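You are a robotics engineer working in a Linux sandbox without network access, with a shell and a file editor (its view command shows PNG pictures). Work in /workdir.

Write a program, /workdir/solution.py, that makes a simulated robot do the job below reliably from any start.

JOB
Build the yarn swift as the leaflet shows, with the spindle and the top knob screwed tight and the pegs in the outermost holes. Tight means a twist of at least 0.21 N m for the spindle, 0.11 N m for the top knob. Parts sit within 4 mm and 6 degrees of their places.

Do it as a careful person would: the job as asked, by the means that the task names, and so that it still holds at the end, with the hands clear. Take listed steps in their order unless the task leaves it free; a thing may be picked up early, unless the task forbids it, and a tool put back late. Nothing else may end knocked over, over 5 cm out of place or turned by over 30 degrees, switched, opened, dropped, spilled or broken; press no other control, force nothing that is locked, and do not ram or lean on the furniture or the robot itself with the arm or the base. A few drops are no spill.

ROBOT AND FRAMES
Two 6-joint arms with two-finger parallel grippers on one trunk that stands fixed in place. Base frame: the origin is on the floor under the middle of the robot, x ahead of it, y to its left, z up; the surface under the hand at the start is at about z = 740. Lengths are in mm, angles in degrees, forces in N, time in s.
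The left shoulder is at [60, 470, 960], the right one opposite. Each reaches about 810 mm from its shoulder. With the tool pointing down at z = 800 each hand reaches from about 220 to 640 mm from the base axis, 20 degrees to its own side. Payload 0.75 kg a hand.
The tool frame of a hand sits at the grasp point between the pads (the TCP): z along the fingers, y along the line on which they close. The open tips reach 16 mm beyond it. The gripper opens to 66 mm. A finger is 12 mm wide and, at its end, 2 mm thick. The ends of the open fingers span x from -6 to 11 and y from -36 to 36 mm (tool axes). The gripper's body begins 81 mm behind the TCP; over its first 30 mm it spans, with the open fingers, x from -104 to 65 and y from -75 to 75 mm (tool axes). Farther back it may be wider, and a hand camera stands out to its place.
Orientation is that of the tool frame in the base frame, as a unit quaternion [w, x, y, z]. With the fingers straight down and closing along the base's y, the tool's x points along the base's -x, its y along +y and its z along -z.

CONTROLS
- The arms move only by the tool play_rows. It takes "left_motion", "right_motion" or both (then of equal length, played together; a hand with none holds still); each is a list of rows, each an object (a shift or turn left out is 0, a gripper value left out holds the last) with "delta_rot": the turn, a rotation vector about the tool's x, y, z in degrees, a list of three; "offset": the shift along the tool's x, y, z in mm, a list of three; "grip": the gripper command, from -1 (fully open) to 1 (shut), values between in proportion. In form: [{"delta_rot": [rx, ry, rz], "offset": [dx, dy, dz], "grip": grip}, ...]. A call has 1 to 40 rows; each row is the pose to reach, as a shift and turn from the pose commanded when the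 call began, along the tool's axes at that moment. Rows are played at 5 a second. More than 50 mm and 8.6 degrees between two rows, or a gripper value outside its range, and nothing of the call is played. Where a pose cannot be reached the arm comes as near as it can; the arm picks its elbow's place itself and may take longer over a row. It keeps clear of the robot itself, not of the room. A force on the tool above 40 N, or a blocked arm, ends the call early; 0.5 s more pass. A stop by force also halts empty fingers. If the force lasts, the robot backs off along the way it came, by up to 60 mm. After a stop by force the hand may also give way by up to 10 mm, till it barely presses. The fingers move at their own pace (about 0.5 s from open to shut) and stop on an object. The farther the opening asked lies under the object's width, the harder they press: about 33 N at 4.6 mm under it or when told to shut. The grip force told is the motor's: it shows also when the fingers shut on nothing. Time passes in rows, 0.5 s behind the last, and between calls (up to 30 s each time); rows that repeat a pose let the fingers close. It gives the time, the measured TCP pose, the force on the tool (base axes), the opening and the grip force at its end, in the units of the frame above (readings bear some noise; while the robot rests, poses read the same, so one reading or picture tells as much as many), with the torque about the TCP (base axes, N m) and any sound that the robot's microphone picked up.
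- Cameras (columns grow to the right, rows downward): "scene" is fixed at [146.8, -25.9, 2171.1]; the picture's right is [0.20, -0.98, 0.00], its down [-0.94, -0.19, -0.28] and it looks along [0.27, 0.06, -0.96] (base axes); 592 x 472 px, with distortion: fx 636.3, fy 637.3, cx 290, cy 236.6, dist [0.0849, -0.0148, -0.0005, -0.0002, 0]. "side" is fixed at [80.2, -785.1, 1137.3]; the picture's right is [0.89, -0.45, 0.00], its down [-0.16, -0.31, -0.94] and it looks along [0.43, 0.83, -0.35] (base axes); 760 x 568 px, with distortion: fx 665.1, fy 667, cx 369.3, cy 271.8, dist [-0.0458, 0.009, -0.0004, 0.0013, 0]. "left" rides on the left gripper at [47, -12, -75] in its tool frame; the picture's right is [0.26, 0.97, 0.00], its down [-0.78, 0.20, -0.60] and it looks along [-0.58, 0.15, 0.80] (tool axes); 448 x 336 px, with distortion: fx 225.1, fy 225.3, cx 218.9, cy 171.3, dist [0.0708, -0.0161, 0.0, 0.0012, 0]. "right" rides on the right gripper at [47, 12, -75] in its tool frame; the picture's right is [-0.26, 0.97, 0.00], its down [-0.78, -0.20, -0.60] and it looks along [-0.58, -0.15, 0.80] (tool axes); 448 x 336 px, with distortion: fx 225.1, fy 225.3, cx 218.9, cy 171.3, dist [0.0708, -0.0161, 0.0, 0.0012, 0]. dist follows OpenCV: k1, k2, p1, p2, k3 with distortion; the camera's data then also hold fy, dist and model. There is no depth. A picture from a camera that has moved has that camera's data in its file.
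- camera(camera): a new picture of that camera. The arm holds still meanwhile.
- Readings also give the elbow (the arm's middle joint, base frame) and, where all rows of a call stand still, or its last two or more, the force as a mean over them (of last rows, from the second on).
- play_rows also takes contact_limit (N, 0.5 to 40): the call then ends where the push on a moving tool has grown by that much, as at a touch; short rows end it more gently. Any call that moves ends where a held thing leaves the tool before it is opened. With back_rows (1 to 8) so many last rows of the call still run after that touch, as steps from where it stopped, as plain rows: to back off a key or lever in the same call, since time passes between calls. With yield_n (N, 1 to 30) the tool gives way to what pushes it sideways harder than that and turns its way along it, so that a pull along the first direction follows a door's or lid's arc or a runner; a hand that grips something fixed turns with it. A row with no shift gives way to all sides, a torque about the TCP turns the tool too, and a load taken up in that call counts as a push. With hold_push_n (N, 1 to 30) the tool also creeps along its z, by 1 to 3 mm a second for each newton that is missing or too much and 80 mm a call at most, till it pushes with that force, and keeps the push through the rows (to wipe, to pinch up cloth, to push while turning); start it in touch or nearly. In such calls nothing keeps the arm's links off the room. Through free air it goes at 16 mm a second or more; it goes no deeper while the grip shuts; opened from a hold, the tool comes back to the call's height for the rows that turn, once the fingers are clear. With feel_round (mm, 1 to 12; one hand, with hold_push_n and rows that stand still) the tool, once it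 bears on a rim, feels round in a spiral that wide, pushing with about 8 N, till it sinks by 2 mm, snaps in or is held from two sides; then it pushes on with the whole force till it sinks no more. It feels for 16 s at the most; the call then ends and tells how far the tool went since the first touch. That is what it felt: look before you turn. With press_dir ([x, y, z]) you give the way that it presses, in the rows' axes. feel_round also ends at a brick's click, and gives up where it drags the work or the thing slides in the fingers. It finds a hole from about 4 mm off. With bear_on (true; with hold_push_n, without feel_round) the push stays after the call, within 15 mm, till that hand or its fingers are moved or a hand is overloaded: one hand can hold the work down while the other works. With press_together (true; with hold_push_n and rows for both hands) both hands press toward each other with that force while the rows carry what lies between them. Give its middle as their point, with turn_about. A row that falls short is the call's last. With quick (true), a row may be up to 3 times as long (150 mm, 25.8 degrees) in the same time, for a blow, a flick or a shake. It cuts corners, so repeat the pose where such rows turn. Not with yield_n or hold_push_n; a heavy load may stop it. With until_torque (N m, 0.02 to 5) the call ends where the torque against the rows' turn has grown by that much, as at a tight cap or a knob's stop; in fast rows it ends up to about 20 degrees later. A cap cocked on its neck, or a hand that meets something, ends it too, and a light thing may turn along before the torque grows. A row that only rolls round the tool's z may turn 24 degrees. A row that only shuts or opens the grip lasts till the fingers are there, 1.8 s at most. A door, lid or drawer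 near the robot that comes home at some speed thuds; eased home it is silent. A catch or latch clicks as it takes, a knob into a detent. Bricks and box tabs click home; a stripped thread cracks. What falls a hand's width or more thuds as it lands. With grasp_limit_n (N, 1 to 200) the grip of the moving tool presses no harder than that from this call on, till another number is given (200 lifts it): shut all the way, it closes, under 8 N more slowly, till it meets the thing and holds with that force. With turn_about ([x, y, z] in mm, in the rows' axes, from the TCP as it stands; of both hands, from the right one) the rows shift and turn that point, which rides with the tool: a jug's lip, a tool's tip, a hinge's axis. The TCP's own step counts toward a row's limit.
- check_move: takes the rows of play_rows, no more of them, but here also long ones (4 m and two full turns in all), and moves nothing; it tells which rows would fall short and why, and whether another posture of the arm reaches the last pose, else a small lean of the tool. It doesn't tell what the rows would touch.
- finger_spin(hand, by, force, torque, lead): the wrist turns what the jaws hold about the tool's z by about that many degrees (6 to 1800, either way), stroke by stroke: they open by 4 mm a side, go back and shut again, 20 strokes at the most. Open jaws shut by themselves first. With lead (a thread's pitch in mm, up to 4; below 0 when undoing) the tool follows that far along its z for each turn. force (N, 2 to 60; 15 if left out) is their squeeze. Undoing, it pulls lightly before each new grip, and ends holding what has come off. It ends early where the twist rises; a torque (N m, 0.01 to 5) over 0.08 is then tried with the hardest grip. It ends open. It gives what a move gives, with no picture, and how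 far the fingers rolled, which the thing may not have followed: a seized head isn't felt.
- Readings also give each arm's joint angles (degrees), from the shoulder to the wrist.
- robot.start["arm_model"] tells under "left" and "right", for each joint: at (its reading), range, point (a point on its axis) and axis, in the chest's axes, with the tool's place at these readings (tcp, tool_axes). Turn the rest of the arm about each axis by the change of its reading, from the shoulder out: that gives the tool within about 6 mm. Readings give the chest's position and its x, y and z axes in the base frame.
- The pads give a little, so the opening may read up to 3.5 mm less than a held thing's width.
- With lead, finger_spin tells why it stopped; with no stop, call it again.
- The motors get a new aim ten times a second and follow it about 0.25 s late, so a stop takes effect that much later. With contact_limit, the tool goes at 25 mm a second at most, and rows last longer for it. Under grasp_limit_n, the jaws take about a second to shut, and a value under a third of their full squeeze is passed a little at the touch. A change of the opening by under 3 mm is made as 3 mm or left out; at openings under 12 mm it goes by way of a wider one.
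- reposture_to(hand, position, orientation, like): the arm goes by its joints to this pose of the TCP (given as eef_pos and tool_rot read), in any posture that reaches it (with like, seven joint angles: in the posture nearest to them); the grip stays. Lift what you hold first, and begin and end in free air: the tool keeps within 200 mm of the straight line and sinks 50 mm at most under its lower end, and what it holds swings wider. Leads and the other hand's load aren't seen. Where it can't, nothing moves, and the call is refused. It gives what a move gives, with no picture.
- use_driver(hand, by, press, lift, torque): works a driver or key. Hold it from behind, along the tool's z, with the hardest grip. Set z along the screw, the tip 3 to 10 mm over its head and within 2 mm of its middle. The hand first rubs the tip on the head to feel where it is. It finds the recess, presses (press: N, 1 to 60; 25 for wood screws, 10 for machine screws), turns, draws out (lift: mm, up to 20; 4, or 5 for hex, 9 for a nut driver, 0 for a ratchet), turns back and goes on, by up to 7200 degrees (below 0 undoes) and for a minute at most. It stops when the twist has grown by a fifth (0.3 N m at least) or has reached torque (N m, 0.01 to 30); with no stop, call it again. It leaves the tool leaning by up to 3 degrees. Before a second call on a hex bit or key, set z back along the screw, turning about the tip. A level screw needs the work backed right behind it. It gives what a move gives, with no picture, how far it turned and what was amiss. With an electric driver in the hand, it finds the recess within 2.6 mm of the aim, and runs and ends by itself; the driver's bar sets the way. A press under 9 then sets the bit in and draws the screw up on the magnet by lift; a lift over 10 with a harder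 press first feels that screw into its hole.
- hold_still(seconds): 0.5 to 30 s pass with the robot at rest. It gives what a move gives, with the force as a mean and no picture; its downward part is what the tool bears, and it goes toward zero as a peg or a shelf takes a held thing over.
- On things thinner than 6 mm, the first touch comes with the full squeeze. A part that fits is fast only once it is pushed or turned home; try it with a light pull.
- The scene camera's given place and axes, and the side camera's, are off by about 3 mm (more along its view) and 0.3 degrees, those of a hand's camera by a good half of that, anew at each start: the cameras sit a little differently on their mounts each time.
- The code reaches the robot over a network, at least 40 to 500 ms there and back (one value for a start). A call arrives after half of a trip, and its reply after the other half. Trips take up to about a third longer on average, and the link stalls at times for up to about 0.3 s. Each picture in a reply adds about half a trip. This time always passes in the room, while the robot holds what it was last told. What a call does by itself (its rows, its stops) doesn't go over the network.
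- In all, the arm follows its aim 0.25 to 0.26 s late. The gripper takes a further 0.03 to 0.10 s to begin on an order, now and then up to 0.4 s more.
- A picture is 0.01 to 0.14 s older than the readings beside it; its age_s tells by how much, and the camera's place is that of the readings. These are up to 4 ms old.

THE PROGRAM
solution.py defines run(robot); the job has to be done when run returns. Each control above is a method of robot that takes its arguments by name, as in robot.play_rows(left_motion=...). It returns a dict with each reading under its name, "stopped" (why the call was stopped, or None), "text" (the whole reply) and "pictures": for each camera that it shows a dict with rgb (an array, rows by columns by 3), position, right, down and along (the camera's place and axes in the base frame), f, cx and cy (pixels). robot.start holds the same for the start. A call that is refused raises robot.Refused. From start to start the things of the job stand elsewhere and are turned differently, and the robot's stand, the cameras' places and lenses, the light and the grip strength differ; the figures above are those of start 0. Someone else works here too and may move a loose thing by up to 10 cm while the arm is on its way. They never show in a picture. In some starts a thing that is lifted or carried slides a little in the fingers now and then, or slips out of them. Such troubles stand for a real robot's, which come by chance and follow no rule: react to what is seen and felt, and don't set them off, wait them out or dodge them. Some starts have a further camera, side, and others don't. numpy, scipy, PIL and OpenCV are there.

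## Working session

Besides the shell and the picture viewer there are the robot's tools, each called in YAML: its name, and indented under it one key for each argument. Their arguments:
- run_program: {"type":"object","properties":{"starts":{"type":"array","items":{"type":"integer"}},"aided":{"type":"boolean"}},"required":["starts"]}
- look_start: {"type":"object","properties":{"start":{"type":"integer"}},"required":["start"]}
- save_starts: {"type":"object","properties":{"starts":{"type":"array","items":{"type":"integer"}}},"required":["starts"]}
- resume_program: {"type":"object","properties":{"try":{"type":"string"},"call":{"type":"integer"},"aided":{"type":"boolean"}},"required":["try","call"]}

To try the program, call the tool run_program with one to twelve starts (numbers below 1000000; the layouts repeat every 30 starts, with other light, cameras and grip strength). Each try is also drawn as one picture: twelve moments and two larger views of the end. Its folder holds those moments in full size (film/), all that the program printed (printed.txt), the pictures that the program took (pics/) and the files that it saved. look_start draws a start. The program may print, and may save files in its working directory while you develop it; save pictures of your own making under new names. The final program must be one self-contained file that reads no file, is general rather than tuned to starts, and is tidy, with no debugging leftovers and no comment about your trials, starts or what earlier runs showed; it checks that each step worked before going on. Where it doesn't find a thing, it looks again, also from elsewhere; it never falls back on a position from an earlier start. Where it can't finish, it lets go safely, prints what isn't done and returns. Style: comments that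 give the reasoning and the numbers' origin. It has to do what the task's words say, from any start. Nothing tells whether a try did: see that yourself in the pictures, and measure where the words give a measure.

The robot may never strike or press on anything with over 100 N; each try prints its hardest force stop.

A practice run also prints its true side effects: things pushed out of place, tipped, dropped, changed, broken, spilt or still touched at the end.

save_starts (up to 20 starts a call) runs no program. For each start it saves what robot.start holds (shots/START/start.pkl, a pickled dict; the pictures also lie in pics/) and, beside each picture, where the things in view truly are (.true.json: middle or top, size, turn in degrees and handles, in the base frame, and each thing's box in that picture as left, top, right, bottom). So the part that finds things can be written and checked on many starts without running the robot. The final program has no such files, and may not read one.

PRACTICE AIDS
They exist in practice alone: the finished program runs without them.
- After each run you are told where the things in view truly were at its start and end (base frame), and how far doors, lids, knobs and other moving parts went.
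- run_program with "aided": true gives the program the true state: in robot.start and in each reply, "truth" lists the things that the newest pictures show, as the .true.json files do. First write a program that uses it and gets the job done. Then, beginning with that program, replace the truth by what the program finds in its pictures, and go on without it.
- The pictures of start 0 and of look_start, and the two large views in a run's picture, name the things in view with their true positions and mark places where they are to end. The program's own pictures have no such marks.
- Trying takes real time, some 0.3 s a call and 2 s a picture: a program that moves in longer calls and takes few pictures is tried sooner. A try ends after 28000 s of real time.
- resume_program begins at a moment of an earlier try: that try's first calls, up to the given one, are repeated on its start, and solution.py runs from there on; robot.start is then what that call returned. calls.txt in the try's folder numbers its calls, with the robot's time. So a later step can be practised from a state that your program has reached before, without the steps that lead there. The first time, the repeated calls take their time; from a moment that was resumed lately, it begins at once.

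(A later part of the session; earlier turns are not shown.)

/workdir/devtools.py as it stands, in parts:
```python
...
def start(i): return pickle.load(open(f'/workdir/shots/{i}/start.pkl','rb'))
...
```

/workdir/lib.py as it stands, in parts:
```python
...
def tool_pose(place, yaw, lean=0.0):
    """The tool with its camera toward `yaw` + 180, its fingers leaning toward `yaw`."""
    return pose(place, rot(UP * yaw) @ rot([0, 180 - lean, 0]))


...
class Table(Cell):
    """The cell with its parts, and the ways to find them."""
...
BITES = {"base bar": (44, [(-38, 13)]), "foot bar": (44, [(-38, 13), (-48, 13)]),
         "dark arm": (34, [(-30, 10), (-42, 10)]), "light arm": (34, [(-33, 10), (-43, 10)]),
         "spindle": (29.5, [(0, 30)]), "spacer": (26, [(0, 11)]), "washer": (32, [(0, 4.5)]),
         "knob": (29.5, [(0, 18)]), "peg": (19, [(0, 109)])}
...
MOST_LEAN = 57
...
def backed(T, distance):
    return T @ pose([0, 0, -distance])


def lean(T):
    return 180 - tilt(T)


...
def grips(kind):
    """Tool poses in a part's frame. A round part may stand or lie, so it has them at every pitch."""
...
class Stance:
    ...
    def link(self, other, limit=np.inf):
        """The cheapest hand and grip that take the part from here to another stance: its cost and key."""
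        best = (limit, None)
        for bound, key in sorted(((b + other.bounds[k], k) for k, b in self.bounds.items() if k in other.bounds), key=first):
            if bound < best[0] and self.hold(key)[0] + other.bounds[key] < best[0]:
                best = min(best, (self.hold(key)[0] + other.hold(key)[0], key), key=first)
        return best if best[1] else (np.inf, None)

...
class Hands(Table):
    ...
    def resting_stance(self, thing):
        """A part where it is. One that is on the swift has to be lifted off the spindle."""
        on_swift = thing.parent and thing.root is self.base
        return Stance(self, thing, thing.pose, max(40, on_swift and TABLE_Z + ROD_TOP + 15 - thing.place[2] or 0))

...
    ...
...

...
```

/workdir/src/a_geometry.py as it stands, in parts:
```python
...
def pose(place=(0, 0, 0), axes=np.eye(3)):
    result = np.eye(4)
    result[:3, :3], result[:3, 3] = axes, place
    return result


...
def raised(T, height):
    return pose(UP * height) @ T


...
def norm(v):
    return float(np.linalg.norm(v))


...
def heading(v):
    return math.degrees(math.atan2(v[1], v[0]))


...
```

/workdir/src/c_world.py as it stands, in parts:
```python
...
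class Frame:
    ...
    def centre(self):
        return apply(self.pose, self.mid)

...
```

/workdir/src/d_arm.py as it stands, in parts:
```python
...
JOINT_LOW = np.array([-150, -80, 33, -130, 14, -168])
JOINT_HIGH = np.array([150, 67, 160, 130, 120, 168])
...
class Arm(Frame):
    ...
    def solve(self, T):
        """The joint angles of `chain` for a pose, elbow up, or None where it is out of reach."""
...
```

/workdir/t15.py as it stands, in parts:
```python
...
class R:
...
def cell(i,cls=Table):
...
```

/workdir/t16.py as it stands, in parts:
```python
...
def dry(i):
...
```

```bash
        arm = min(self.arms, key=lambda a: norm((thing.place - a.shoulder)[:2]))
        start, opening = -arm.sense * STROKE, BITES[thing.kind][0] + 11
        self.park(self.other(arm))
        # The spindle's rod stands 76 mm above its grip.
        self.travel(arm, arm.truth(self.over_axis(arm, thing, 100 if thing.kind == "spindle" else 45, start))[0], opening)
        for height in (30,) + (0,) * 16:
            thing.doubt([0, 0, 1.5, 0.5, 0.5, 0])
            self.watch(arm, thing)
            aim = arm.truth(self.over_axis(arm, thing, height, start))[0]
            LOG("stroke", thing.state[2, 3], tilt(thing.state), aim[:3, 3] - arm.place, self.base.place, heading(self.base.pose[:, 0]))
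            if apart(aim, arm.pose)[0] > 1.5:
                self.glide(arm, aim, 8, None if height else 1.2)
            if height:
                continue
            self.shut_on(arm, thing)
            snug = self.stroke(arm, push / 2)
            self.began = arm.joints[5]
            tight = snug and self.tighten(arm, torque, push)
            self.press(arm, 0)
            self.set_jaws(arm, opening)
            if tight:
                thing.doubt([0, 0, 1.5, 0.5, 0.5, 0])
                self.watch(arm, thing)
                LOG("tight at", thing.state[2, 3])
                if thing.state[2, 3] > seat + 2:
                    raise Trouble("the %s binds before its seat" % thing.kind)
                thing.tight = True
                return self.glide(arm, raised(arm.pose, 100 if thing.kind == "spindle" else 45))
            self.expect_free(self.follow(arm, arm.rows([arm.joints, self.over_axis(arm, thing, 0, start)], 1.0)))
        raise Trouble("the %s does not come tight" % thing.kind)


E
cat > src/j_job.py <<'E'
# ---------------------------------------------------------------- the job

# For each part: what it goes on, the height of its seat there, and how far above that it first touches.
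# The spindle and the knob come to rest on the start of their threads.
SEATS = {"foot bar": ("base bar", 0, 12), "spindle": ("base bar", 11.5, 12), "spacer": ("base bar", 46, 65),
         "dark arm": ("base bar", 74, 37), "light arm": ("dark arm", 0, 28), "knob": ("base bar", 107.7, 3.3)}
WASHER_SEATS = (("base bar", 66, 45), ("base bar", 92, 19))
PEG_DEPTH = 16
# For each thread: the height at which it is home, the twist to be read (N m; the job's 0.21 and 0.11 plus
# 0.12 for the reading's scatter and friction) and the push that keeps the swift from turning along (N).
THREADS = {"spindle": (5.3, 0.33, 14), "knob": (101, 0.23, 7)}
# The floor that the cross needs, with 12 mm to spare, and room for the hand round the spindle.
BASE_FLOOR = [box((-137, 137), (-34, 34), (0, 60), TABLE, False)]
SITE_FLOOR = BASE_FLOOR + [box((-34, 34), (-137, 137), (0, 60), TABLE, False), cylinder(170, 0, 60, TABLE, 0, False)]
SWEEP = [cylinder(404, 70, 96, TABLE, 0, False), cylinder(384, 70, 200, TABLE, 0, False)]    # of the arms and pegs


class Job(Fitter):
    """The leaflet's steps, and what is done when one goes wrong."""
    surveyed = sorted_out = False

    def loose(self):
        return [t for t in self.known() if not t.parent and not t.seated and t.kind in BITES]

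    def site_cost(self, place, fixed):
        """How well the hands reach a swift at a place, and how freely its arms turn there."""
        spare = [np.minimum(q - JOINT_LOW, JOINT_HIGH - q)[:5].min() if q is not None else 0 for arm in self.arms
                 for q in [arm.solve(tool_pose(place + UP * z, heading(place - arm.shoulder))) for z in (40, 170)]]
        spare = np.reshape(spare, (2, 2)).min(1).max()
        if spare < 8:
            return np.inf
        room = Bodies([(solid, pose(place)) for solid in SWEEP]).gap(fixed, 40)
        # A hand reaches 570 mm from its shoulder pointing down, and farther the more it leans.
        lean = min(max(norm((self.part["peg block"].place - arm.shoulder)[:2]),
                       norm((place - arm.shoulder)[:2]) - PEG_HOLES[-1], 570) - 570 for arm in self.arms)
        return max(0, 1 - spare / 25) + 3 * (1 - room / 40) ** 2 + (lean / 70) ** 2 if room > 8 else np.inf

    def choose_site(self):
        """The pose of the base bar at which the swift is best reached and the fewest parts are in its way."""
        loose = self.loose()
        fixed = self.standing(loose)
        places = np.array([(x, y, TABLE_Z) for x in np.arange(self.low[0], self.high[0], 10)
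                           for y in np.arange(self.low[1], self.high[1], 10)])
        bodies = Bodies(fixed)
        cost = np.array([self.site_cost(place, bodies) for place in places])
        places, cost = places[cost < np.inf], cost[cost < np.inf]
        floor, floors = Floor(self, fixed), {t: Floor(self, t.items(), 300) for t in loose if t is not self.base}
        best = (np.inf, None)
        for yaw in range(0, 180 if len(places) else 0, 10):
            outlines = [footprint([(solid, spin(yaw))]) for solid in SITE_FLOOR]
            whole = np.vstack(outlines + [outlines[-1] * share for share in (0.3, 0.65)])
            room = floor.room(places, whole)
            total = cost + np.where(room > 5, np.maximum(0, 1 - room / 30), np.inf)
            for thing, own in floors.items():
                room = own.room(places, outlines[0] if thing.kind == "foot bar" else whole)
                # Moving a part aside costs more the larger it is; a tight fit costs a little.
                total += (0.8 + thing.reach / 100) * np.where(room < 12, 1, 0.3 * np.maximum(0, 1 - room / 40))
            best = min(best, (total.min(), pose(places[total.argmin()]) @ spin(yaw)), key=first)
        if best[0] == np.inf:
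            raise Trouble("there is no room for the swift")
        LOG("site", best[0], best[1][:3, 3], heading(best[1][:, 0]))
        return best[1]

    def clear(self, site, floor, but):
        """Move the parts that lie on some of the site's floor to where a hand can later fetch them."""
        self.reserved = [(solid, site) for solid in SITE_FLOOR]
        needed = Bodies([(solid, site) for solid in floor])
        for thing in self.loose():
            if thing is not but and Bodies(thing.items()).gap(needed, 7) < 7:
                start, goal = self.resting_stance(thing), self.goal(thing, raised(site, 130), 0)
                stance = self.relay(start, goal) or self.relay(start, start)
                if not stance:
                    raise Trouble("there is no room to put the %s aside" % thing.kind)
                self.shift(start, stance)

    def goal(self, thing, at, entry):
        # The knob is given its first turn as it is held, so the hand has to stand straight over it.
        return Stance(self, thing, at, entry + 28, 2, 1 if thing.kind == "knob" else MOST_LEAN)

    def lay_base(self):
        site = self.choose_site()
        self.clear(site, BASE_FLOOR, self.base)
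        self.reserved = []
        self.set_down(*self.fetch(Stance(self, self.base, site)))
        self.base.seated = True
        self.washers.sort(key=lambda washer: norm(washer.place - site[:3, 3]))     # the nearer one is used first

    def seats(self, thing):
        """The seats that a part may take: what each is on, its pose there and the height of the first touch."""
        if thing.kind == "peg":
            holes = [(bar, pose([side * PEG_HOLES[-1], 0, 18 - PEG_DEPTH]), PEG_DEPTH)
                     for bar in self.upper_cross() for side in (-1, 1)]
            return [hole for hole in holes if all(norm(peg.place - (hole[0].pose @ hole[1])[:3, 3]) > 20
                                                  for peg in self.pegs if peg.seated)]
        carrier, height, entry = SEATS.get(thing.kind) or WASHER_SEATS[self.washers.index(thing)]
        # The dark arm may go on at any angle but along the base bar, against which it would not show.
        turns = range(30, 151, 15) if thing is self.dark else (90 * (thing.kind in BARS),)
        return [(self.part[carrier], raised(spin(turn), height), entry) for turn in turns]

    def best_seat(self, thing, limit):
        """The cost of the seat to which a part is most easily brought, its stance, carrier and entry."""
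        start, best = self.resting_stance(thing), (limit, None, None, None)
        # A part that lies under one of the swift's arms can't be lifted.
        overhead = Bodies([item for bar in self.upper_cross() if bar is not thing for item in bar.items()])
        room = Bodies(thing.items(raised(thing.pose, 74))).gap(overhead, 25) if self.dark.seated and not thing.parent else 25
        for carrier, seat, entry in self.seats(thing) if room > 8 else []:
            goal = self.goal(thing, carrier.pose @ seat, entry)
            best = min(best, (start.effort(goal, best[0]) + 1 - room / 25, goal, carrier, entry), key=first)
        return best

    def present(self, thing):
        """Turn the swift's arms if that makes a part easier to take up or to put in."""
        state, options = self.dark.state, []
        for angle in sorted(range(-135, 136, 15), key=abs):
            price, least = bool(angle) + abs(angle) / 300, min(options, key=first, default=(np.inf,))[0]
            if price < least:
                self.dark.state = state @ spin(angle)
                options.append((price + self.best_seat(thing, least - price)[0], angle))
        self.dark.state = state
        cost, angle = min(options, key=first)
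        LOG("present", thing.kind, cost, angle, options[0][0])
        if angle:
            self.swing(angle)

    def put_on(self, thing):
        if thing.kind == "foot bar":
            self.clear(self.base.pose, SITE_FLOOR, thing)
        self.reserved = [(solid, self.base.pose) for solid in SITE_FLOOR]
        if self.dark.seated:
            self.present(thing)
        _, goal, carrier, entry = self.best_seat(thing, np.inf)
        if not goal:
            raise Trouble("no hand can take the %s to its place" % thing.kind)
        self.mount(goal, carrier, entry)

    def to_do(self):
        """The leaflet's steps that are not yet done, in its order: each part, and whether it only needs screwing."""
        part = self.part
        order = [self.base, part["foot bar"], part["spindle"], part["spacer"], self.washers[0],
                 self.dark, part["light arm"], self.washers[1], part["knob"], *self.pegs]
        return [(t, t.seated) for t in order if not t.seated or (t.kind in THREADS and not t.tight)]

    def advance(self):
        """Look the table over and do the first step that is not done."""
        if not self.surveyed:
            self.survey()
            self.surveyed = True
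        self.review()
        for thing in self.things:
            if not thing.known and not thing.parent and thing.kind != "spindle block":
                self.seek(thing)
        if not self.sorted_out:
            self.tell_apart()
            self.sorted_out = True
        for thing, screwing in self.to_do()[:1]:
            SAVE(self, "%s_%d" % (thing.kind.replace(" ", "") + "_screw" * screwing, _DEV["calls"]))  # DEV
            if screwing:
                self.screw(thing, *THREADS[thing.kind])
            elif thing is self.base:
                self.lay_base()
            else:
                self.put_on(thing)

    def let_go(self, arm):
        """Whatever the hand was at: put back what it holds, open it and draw it clear."""
        thing = arm.held
        if thing and not self.between_jaws(arm, thing):
            arm.held = None
            self.lose(thing)
        if arm.held:
            self.draw_off(arm)
            parent, state = arm.origin
            self.set_down(arm, parent.pose @ state if parent else state, parent)
        elif not arm.parked:
            self.press(arm, 0)
            self.set_jaws(arm, min(FULL_OPENING, max(arm.opening + 8, 30)))
            if arm.place[2] < TABLE_Z + 220:
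                self.glide(arm, backed(arm.pose, 50 if lean(arm.pose) > 5 else 90), 10)

    def recover(self):
        for arm in self.arms:
            for _ in range(3):
                try:
                    self.let_go(arm)
                    break
                except Trouble as trouble:
                    LOG("RECOVER", trouble)
                    if not arm.held:
                        break

    def work(self):
        """Do the steps; one that goes wrong is begun again after a new look. Returns what stopped the work."""
        failures = collections.Counter()
        while self.to_do():
            step = self.to_do()[0]
            try:
                self.advance()
            except Trouble as trouble:
                LOG("TROUBLE", step[0].kind, trouble)
                self.recover()
                failures[step] += 1
                if failures[step] == 6:
                    return trouble
        return None


def run(robot):
    job = Job(robot)
    trouble = job.work()
    for arm in job.arms:
        with contextlib.suppress(Trouble):
            job.park(arm)
    if trouble:
        steps = ["%s the %s" % ("tighten" if screwing else "fit", thing.kind) for thing, screwing in job.to_do()]
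        print("Stopped because %s. Not done: %s." % (trouble, ", ".join(steps)))
    else:
        print("The swift is built.")
E
python3 - <<'E'
def sub(path, old, new):
    s=open(path).read(); assert s.count(old)==1,(path,old,s.count(old)); open(path,'w').write(s.replace(old,new))
sub('/workdir/src/a_geometry.py','import functools\n','import collections\nimport contextlib\nimport functools\n')
sub('/workdir/src/a_geometry.py','TABLE_Z = 740.0\n','TABLE_Z = 740.0\nROD_TOP = 111                        # of the screwed-in spindle, over the table\n')
sub('/workdir/src/d_arm.py','self.held, self.parked, self.pictures = None, False, 1','self.held, self.origin, self.parked, self.pictures = None, None, False, 1')
sub('/workdir/src/i_fits.py','''        if thing.kind in BARS:                 # it may have settled a little turned in the jaws
            seat = seat if thing.kind != "dark arm" else matched(thing, seat, seat)
''','')
E
python3 build.py dev_log.py && cat > t16.py <<'E'
"""Offline: play the plan with parts that teleport."""
from t15 import *
import sys,time
class Dry(Job):
    def pick(s,stance,key):
        a=key[0]; t=stance.thing; s.log.append('%s:%s%d'%(t.kind,a.side[0],lean(stance.hold(key)[1]@grips(t.kind)[key[1]])))
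        a.held=t; t.seated=False
    def set_down(s,arm,goal,parent=None):
        t=arm.held; t.attach(None,goal,np.zeros(6)); arm.held=None; s.log[-1]+='>(%d,%d)'%tuple(goal[:2,3])
    def mount(s,goal,parent,entry):
        arm,T=s.fetch(goal); t=arm.held; arm.held=None; t.attach(parent,T,np.zeros(6)); t.seated=True
    def screw(s,t,seat,*a):
        t.state[2,3]=seat; t.tight=True
        arm=min(s.arms,key=lambda a:norm((t.place-a.shoulder)[:2]))
        for h in (0,100 if t.kind=='spindle' else 45): s.over_axis(arm,t,h,0)
    def reach_for(s,*a): raise StopIteration
    def swing(s,angle):
        try: Job.swing(s,angle)
        except StopIteration: pass
        s.dark.state=s.dark.state@spin(angle); s.log.append('swing%d'%angle)
    def review(s): pass
def dry(i):
    c=Dry(R(i)); view=View(c.robot.start['pictures']['scene'],c.cameras['scene']); c.measure_table(view)
    for p in c.pegs: p.parent=c.part['peg block']
    for k,T in truth(i):
        t=next((t for t in c.things if t.kind==k and not t.known),None)
        if t and k!='peg': c.suppose(t,T)
    if not c.part['peg block'].known: c.find(view,c.part['peg block'],ATTITUDES['peg block'])
    if not c.part['spindle block'].known: c.suppose(c.part['spindle block'],pose([468,490,740]))
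    c.find_leaflets(view); c.leaflets=[l for l in c.leaflets if l[1][0,3]>450]; c.find_clutter(view)
    for a in c.arms:
        o=np.sign(a.shoulder[1]); a.joints=a.solve(tool_pose(a.shoulder+[210,o*170,110],o*39))
    c.surveyed=c.sorted_out=True; c.log=[]; lib.SAVE=lambda *a:None
    return c
if __name__=='__main__':
    ims=[]
    for i in map(int,sys.argv[2:]):
        c=dry(i); t=time.time(); err=''
        try:
            while c.to_do(): c.advance()
        except Trouble as e: err='FAIL '+str(e)
        print(i,'%.0fs'%(time.time()-t),' '.join(c.log).replace(' bar','').replace(' arm',''),err,flush=True)
        ims.append(draw(c,c.reserved,str(i)+' '+err))
    sheet(ims,sys.argv[1])
E
(OMP_NUM_THREADS=1 python3 t16.py v/a.png $(seq 0 14) > off/a.txt 2>&1 &  OMP_NUM_THREADS=1 python3 t16.py v/b.png $(seq 15 29) > off/b.txt 2>&1; wait); cat off/a.txt off/b.txt
```

```text
0 3s washer:l12>(495,275) base:r24>(435,35) base:l0>(495,130) foot:l0 FAIL no hand can take the spindle to its place
1 3s spacer:l12>(300,30) base:r12>(390,60) base:l0>(465,135) foot:l0 FAIL no hand can take the spindle to its place
2 5s base:r0>(335,20) base:l0>(460,210) spacer:l0>(335,65) foot:l0 spindle:r34>(455,-63) spindle:l56 spacer:l0 washer:l0 dark:r0>(365,5) dark:l0 FAIL no hand can take the light arm to its place
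3 11s base:l0>(440,195) foot:l0 spindle:l0>(581,475) spindle:l56 spacer:l12 washer:l12 dark:r0>(330,-95) dark:l12 swing75 light:l0 swing-30 washer:r24>(300,55) washer:l0 knob:l0 swing45 peg:r12 swing90 peg:r12 swing90 peg:r12 swing90 peg:r12 
4 5s base:r12>(380,5) base:l0>(435,60) foot:l0 spindle:l56 spacer:l12 washer:l12 dark:r12 light:l0 washer:r24 FAIL no hand can take the knob to its place
5 6s washer:l0>(520,365) spacer:l0>(565,425) knob:l0>(475,410) base:l0>(460,225) foot:l0 spindle:l45 spacer:l0 washer:l0 dark:l12 swing60 light:l0 FAIL no hand can take the washer to its place
6 10s washer:l0>(480,250) base:l24>(450,115) foot:l0 spindle:l0>(363,445) spindle:l45 spacer:l12 washer:l0 dark:r0>(240,-20) dark:l0 swing-45 light:l12 swing-30 washer:r12>(285,-5) washer:l0 knob:l0 peg:r0 swing-60 peg:r12 swing-90 peg:r12 swing-90 peg:r12 
7 6s base:l0>(400,125) light:l0>(630,565) foot:l0 spindle:l0>(329,366) spindle:l45 spacer:l0 washer:l0 dark:r0>(315,-125) dark:l12 light:l0 swing-30 FAIL no hand can take the washer to its place
8 2s base:l0>(455,285) foot:l0 FAIL no hand can take the spindle to its place
9 3s washer:l0>(320,120) base:l0>(415,240) foot:l0 spindle:l12>(515,382) spindle:l56 spacer:l12 washer:l0 FAIL no hand can take the dark arm to its place
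10 3s knob:l0>(300,200) base:l12>(405,115) washer:l0>(300,20) foot:l12 spindle:l34 spacer:l0 washer:l0 FAIL no hand can take the dark arm to its place
11 3s knob:l0>(470,225) base:r24>(455,70) foot:l0 FAIL no hand can take the spindle to its place
12 13s base:r24>(620,-485) foot:l0>(345,10) foot:r0 spindle:l12>(465,48) spindle:r56 spacer:l0>(345,25) spacer:r12 washer:r12 dark:r0 light:l0>(345,10) light:r0 washer:r34 knob:l12>(345,-20) knob:r0 peg:r0 peg:r12 swing30 peg:r0 swing90 peg:r0 
13 11s base:l12>(450,80) foot:l0 spindle:l0>(330,222) spindle:l56 spacer:l0 washer:r34 dark:r24 light:l0 swing-30 washer:r34 knob:l24>(540,260) knob:l0 peg:r0 swing-60 peg:r0 swing-90 peg:r0 swing-90 peg:r0 
14 9s base:l12>(420,60) foot:l12 spindle:l0>(570,276) spindle:l56 spacer:l12 washer:r24 dark:r12 light:l0 washer:r24 knob:l24>(330,295) knob:l0 peg:r0 swing45 peg:r0 swing90 peg:r0 swing90 peg:r0 
15 3s spindle:l12>(653,245) FAIL no hand can take the base bar to its place
16 11s base:l12>(455,115) foot:l0 spindle:l0>(385,338) spindle:l56 spacer:l24 washer:l12 dark:l24 light:l12 washer:r24>(280,-45) washer:l0 knob:l12>(535,300) knob:l0 peg:r12 swing-30 peg:r12 swing-90 peg:r12 swing-90 peg:r12 
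17 4s base:l0>(415,125) foot:l12 spindle:l0>(545,306) spindle:l56 spacer:l12 washer:r0>(335,-20) washer:l12 FAIL no hand can take the dark arm to its place
18 10s base:r12>(360,-70) base:l24>(480,205) spacer:l12>(585,305) foot:l0 spindle:l56 spacer:l12 washer:l12 dark:l12 light:l0 swing-30 washer:l12 swing-30 knob:l0 swing-30 peg:r24 swing-90 peg:r24 swing-90 peg:r24 swing-90 peg:r24 
19 10s base:r12>(445,-25) base:l12>(445,110) foot:l0 spindle:l34 spacer:l0 washer:l24 dark:r24 light:l0 washer:r34 knob:l0 peg:r0 swing-90 peg:r0 swing-90 peg:r0 swing-90 peg:r0 
20 3s washer:l0>(315,165) base:l12>(500,215) foot:l0 spindle:l0>(615,401) spindle:l56 FAIL no hand can take the spacer to its place
21 11s spindle:l12>(616,309) base:l12>(475,120) foot:l0 spindle:l45 spacer:l0 washer:l0 dark:r0>(425,-65) dark:l24 light:l0 washer:r0>(260,-20) washer:l0 swing-30 knob:l0 peg:r24 swing-30 peg:r12 swing-90 peg:r12 swing-90 peg:r12 
22 2s base:r45>(455,40) base:l0>(510,155) foot:l0 FAIL no hand can take the spindle to its place
23 7s base:l12>(415,70) foot:l0 spindle:l34 spacer:l0 washer:r24 dark:r0>(245,-40) dark:l0 swing-30 light:l12 washer:l0 knob:l0 peg:r12 peg:r12 swing105 peg:r0 swing90 peg:r0 
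24 2s spacer:l12>(325,40) base:l12>(515,145) foot:l0 FAIL no hand can take the spindle to its place
25 4s spacer:l0>(395,230) base:l0>(420,90) foot:l12 spindle:l34 spacer:l0 washer:l12 FAIL no hand can take the dark arm to its place
26 4s base:l0>(450,105) knob:l12>(450,245) foot:l0 spindle:l45 spacer:l12 washer:r34 FAIL no hand can take the dark arm to its place
27 13s spacer:l0>(565,345) base:l0>(470,245) foot:l0 spindle:l0>(370,337) spindle:l45 spacer:l0 washer:l12 dark:l12 swing-15 light:l0 washer:r24>(340,30) washer:l0 swing-45 knob:l0 peg:l34 peg:l45 peg:r45>(473,0) peg:l43 swing60 peg:r44>(488,0) peg:l43 
28 3s spindle:l0>(344,406) spacer:l0>(435,305) FAIL no hand can take the base bar to its place
29 3s washer:l12>(355,55) spacer:l12>(565,355) FAIL no hand can take the base bar to its place
```

```bash
cd /workdir && cat > t17.py <<'E'
from t16 import *
def why(st):
    out=[]
    for a in st.cell.arms:
        best=(-99,)
        for k in st.bounds:
            if k[0] is not a: continue
            g=grips(st.thing.kind)[k[1]]
            for T in st.copies:
                if lean(T@g)>=MOST_LEAN: continue
                qs=[a.solve(x) for x in (T@g,raised(T@g,st.rise),backed(T@g,60))]
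                if any(q is None for q in qs): continue
                sp=np.minimum(qs-JOINT_LOW,JOINT_HIGH-qs).min(0)-3
                room=min(st.cell.room(a,q,BITES[st.thing.kind][0]+12,[],st.obstacles,12,False) for q in qs)
                best=max(best,(round(float(min(sp.min(),room)),1),'j%d'%sp.argmin(),round(sp.min()),'room',round(room),'lean',round(lean(T@g))))
        out.append((a.side[0],round(norm((st.at[:3,3]-a.shoulder)[:2])),best))
    return out
for i in map(int,sys.argv[1:]):
    c=dry(i)
    try:
        while c.to_do(): c.advance()
    except Trouble as e:
        t=c.to_do()[0][0]; st=c.resting_stance(t)
        print(i,t.kind,t.centre[:2].round(),round(heading(t.pose[:,2] if t.kind=='spindle' else t.pose[:,0])),'start',round(st.link(st)[0],1),why(st))
E
OMP_NUM_THREADS=1 python3 t17.py 0 1 2 4 5 7 8 9 10 > off/a.txt 2>&1 & OMP_NUM_THREADS=1 python3 t17.py 11 15 17 20 22 24 25 26 28 29 > off/b.txt 2>&1; wait; cat off/a.txt off/b.txt | tr -d "',"
```

```text
0 spindle [685. 126.] -85 start inf [(l 685 (-99)) (r 898 (-99))]
1 spindle [647. 246.] 73 start inf [(l 634 (-99)) (r 877 (-99))]
2 light arm [207. 187.] -89 start inf [(l 319 (-22.3 j5 -1 room -22 lean 24)) (r 673 (-22.3 j1 7 room -22 lean 24))]
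4 knob [591.  78.] -7 start inf [(l 660 (-2.8 j1 1 room -3 lean 24)) (r 763 (-30.8 j1 -15 room -31 lean 56))]
5 washer [609. 175.] 158 start inf [(l 623 (-1.3 j1 1 room -1 lean 12)) (r 847 (-99))]
7 washer [511.   9.] 164 start inf [(l 645 (-8.0 j1 -8 room -1 lean 34)) (r 658 (-11.5 j1 -12 room -9 lean 34))]
8 spindle [317. 552.] 27 start inf [(l 218 (-11.4 j5 -2 room -11 lean 5)) (r 1020 (-99))]
9 dark arm [ 226. -207.] -89 start inf [(l 697 (-16.5 j1 1 room -16 lean 24)) (r 311 (-3.8 j4 9 room -4 lean 0))]
10 dark arm [ 228. -163.] 96 start inf [(l 655 (-9.0 j1 -1 room -9 lean 12)) (r 350 (-0.6 j4 13 room -1 lean 0))]
11 spindle [657. 333.] -83 start inf [(l 597 (-1.4 j1 -1 room 12 lean 24)) (r 1040 (-99))]
15 base bar [ 617. -213.] 102 start inf [(l 881 (-99)) (r 613 (-8.2 j2 -8 room 12 lean 24))]
17 dark arm [567. -85.] -89 start inf [(l 752 (-99)) (r 637 (-2.6 j1 4 room -3 lean 34))]
20 spacer [781. 436.] -116 start inf [(l 722 (-3.7 j1 -4 room 12 lean 45)) (r 1158 (-99))]
22 spindle [539. 495.] 165 start inf [(l 530 (-36.7 j2 -17 room -37 lean 24)) (r 1089 (-99))]
24 spindle [622. 226.] 92 start inf [(l 637 (-1.4 j1 -1 room 12 lean 34)) (r 855 (-99))]
25 dark arm [ 215. -205.] -88 start inf [(l 693 (-18.1 j1 -1 room -18 lean 24)) (r 307 (-14.0 j4 -2 room -14 lean 12))]
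26 dark arm [ 267. -253.] -91 start 0.5 [(l 752 (-19.3 j2 -19 room 12 lean 34)) (r 300 (11.4 j5 12 room 11 lean 12))]
28 base bar [ 598. -155.] -93 start inf [(l 825 (-99)) (r 623 (-1.2 j1 4 room -1 lean 45))]
29 base bar [593.  67.] 90 start inf [(l 668 (-3.9 j1 -4 room 12 lean 45)) (r 756 (-99))]
```

```bash
cd /workdir && python3 - <<'E'
from t16 import *
s=start(0); m=s['arm_model']['left']; print(m['range']); c=Table(R(0)); a=c.left; print(a.lengths,a.crank)
for z in (755,800,900):
  for ln in (0,12,24,34,45,56,70):
    out=[]
    for lo,hi in ((JOINT_LOW+3,JOINT_HIGH-3),(JOINT_LOW,JOINT_HIGH),(np.array([-150,-80,22,-130,14,-168]),np.array([150,70,160,130,120,168])),(np.array([-150,-80,18,-130,14,-168]),np.array([150,90,160,130,120,168]))):
        ok=[d for d in range(300,900,2) if (q:=a.solve(tool_pose([60+d,470,z],0,ln))) is not None and (q>lo).all() and (q<hi).all()]
        out.append((max(ok),a.solve(tool_pose([60+max(ok),470,z],0,ln))[[1,2,4]].round().tolist()) if ok else None)
    print(z,ln,out)
E
```

```text
[[-175.0, 175.0], [-104.0, 70.0], [0.0, 0.0], [2.0, 178.0], [-175.0, 175.0], [-105.0, 126.0], [-175.0, 175.0]]
(305.83273206117104, 299.97321547098164, 199.75349809202342) 11.231651767128124
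755 0 [(584, [64.0, 42.0, 74.0]), (590, [66.0, 38.0, 76.0]), (596, [69.0, 32.0, 79.0]), (604, [75.0, 20.0, 85.0])]
755 12 [(624, [64.0, 43.0, 61.0]), (632, [67.0, 37.0, 64.0]), (638, [70.0, 31.0, 67.0]), (646, [76.0, 19.0, 73.0])]
755 24 [(658, [63.0, 47.0, 46.0]), (668, [67.0, 40.0, 49.0]), (674, [69.0, 35.0, 52.0]), (684, [76.0, 22.0, 58.0])]
755 34 [(682, [64.0, 50.0, 33.0]), (692, [67.0, 44.0, 36.0]), (700, [69.0, 38.0, 39.0]), (714, [78.0, 21.0, 47.0])]
755 45 [None, (712, [67.0, 48.0, 20.0]), (722, [70.0, 42.0, 23.0]), (742, [80.0, 20.0, 35.0])]
755 56 [None, None, None, (762, [83.0, 21.0, 20.0])]
755 70 [None, None, None, None]
800 0 [(590, [62.0, 36.0, 81.0]), (592, [63.0, 35.0, 82.0]), (600, [68.0, 25.0, 87.0]), (602, [70.0, 22.0, 88.0])]
800 12 [(632, [63.0, 36.0, 69.0]), (634, [64.0, 34.0, 70.0]), (642, [69.0, 25.0, 74.0]), (644, [70.0, 21.0, 76.0])]
800 24 [(670, [63.0, 38.0, 55.0]), (674, [65.0, 35.0, 56.0]), (682, [70.0, 26.0, 61.0]), (684, [71.0, 22.0, 63.0])]
800 34 [(698, [64.0, 40.0, 42.0]), (704, [66.0, 36.0, 44.0]), (710, [69.0, 29.0, 47.0]), (716, [74.0, 20.0, 52.0])]
800 45 [(720, [64.0, 45.0, 26.0]), (728, [66.0, 40.0, 29.0]), (736, [70.0, 33.0, 32.0]), (744, [75.0, 22.0, 38.0])]
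800 56 [None, None, (752, [70.0, 39.0, 15.0]), (768, [79.0, 20.0, 25.0])]
800 70 [None, None, None, None]
900 0 [(574, [52.0, 37.0, 91.0]), (578, [54.0, 33.0, 92.0]), (586, [59.0, 23.0, 97.0]), (588, [61.0, 19.0, 99.0])]
900 12 [(616, [53.0, 37.0, 78.0]), (620, [54.0, 34.0, 80.0]), (628, [59.0, 24.0, 84.0]), (630, [61.0, 21.0, 86.0])]
900 24 [(660, [54.0, 36.0, 65.0]), (662, [55.0, 34.0, 66.0]), (670, [60.0, 25.0, 71.0]), (672, [62.0, 22.0, 72.0])]
900 34 [(692, [55.0, 38.0, 53.0]), (696, [57.0, 34.0, 55.0]), (704, [62.0, 25.0, 59.0]), (706, [64.0, 21.0, 61.0])]
900 45 [(726, [58.0, 37.0, 40.0]), (730, [60.0, 34.0, 42.0]), (738, [65.0, 24.0, 46.0]), (740, [67.0, 20.0, 48.0])]
900 56 [(754, [61.0, 37.0, 26.0]), (758, [63.0, 33.0, 28.0]), (766, [68.0, 23.0, 33.0]), (768, [70.0, 19.0, 35.0])]
900 70 [None, None, None, (792, [74.0, 19.0, 17.0])]
```

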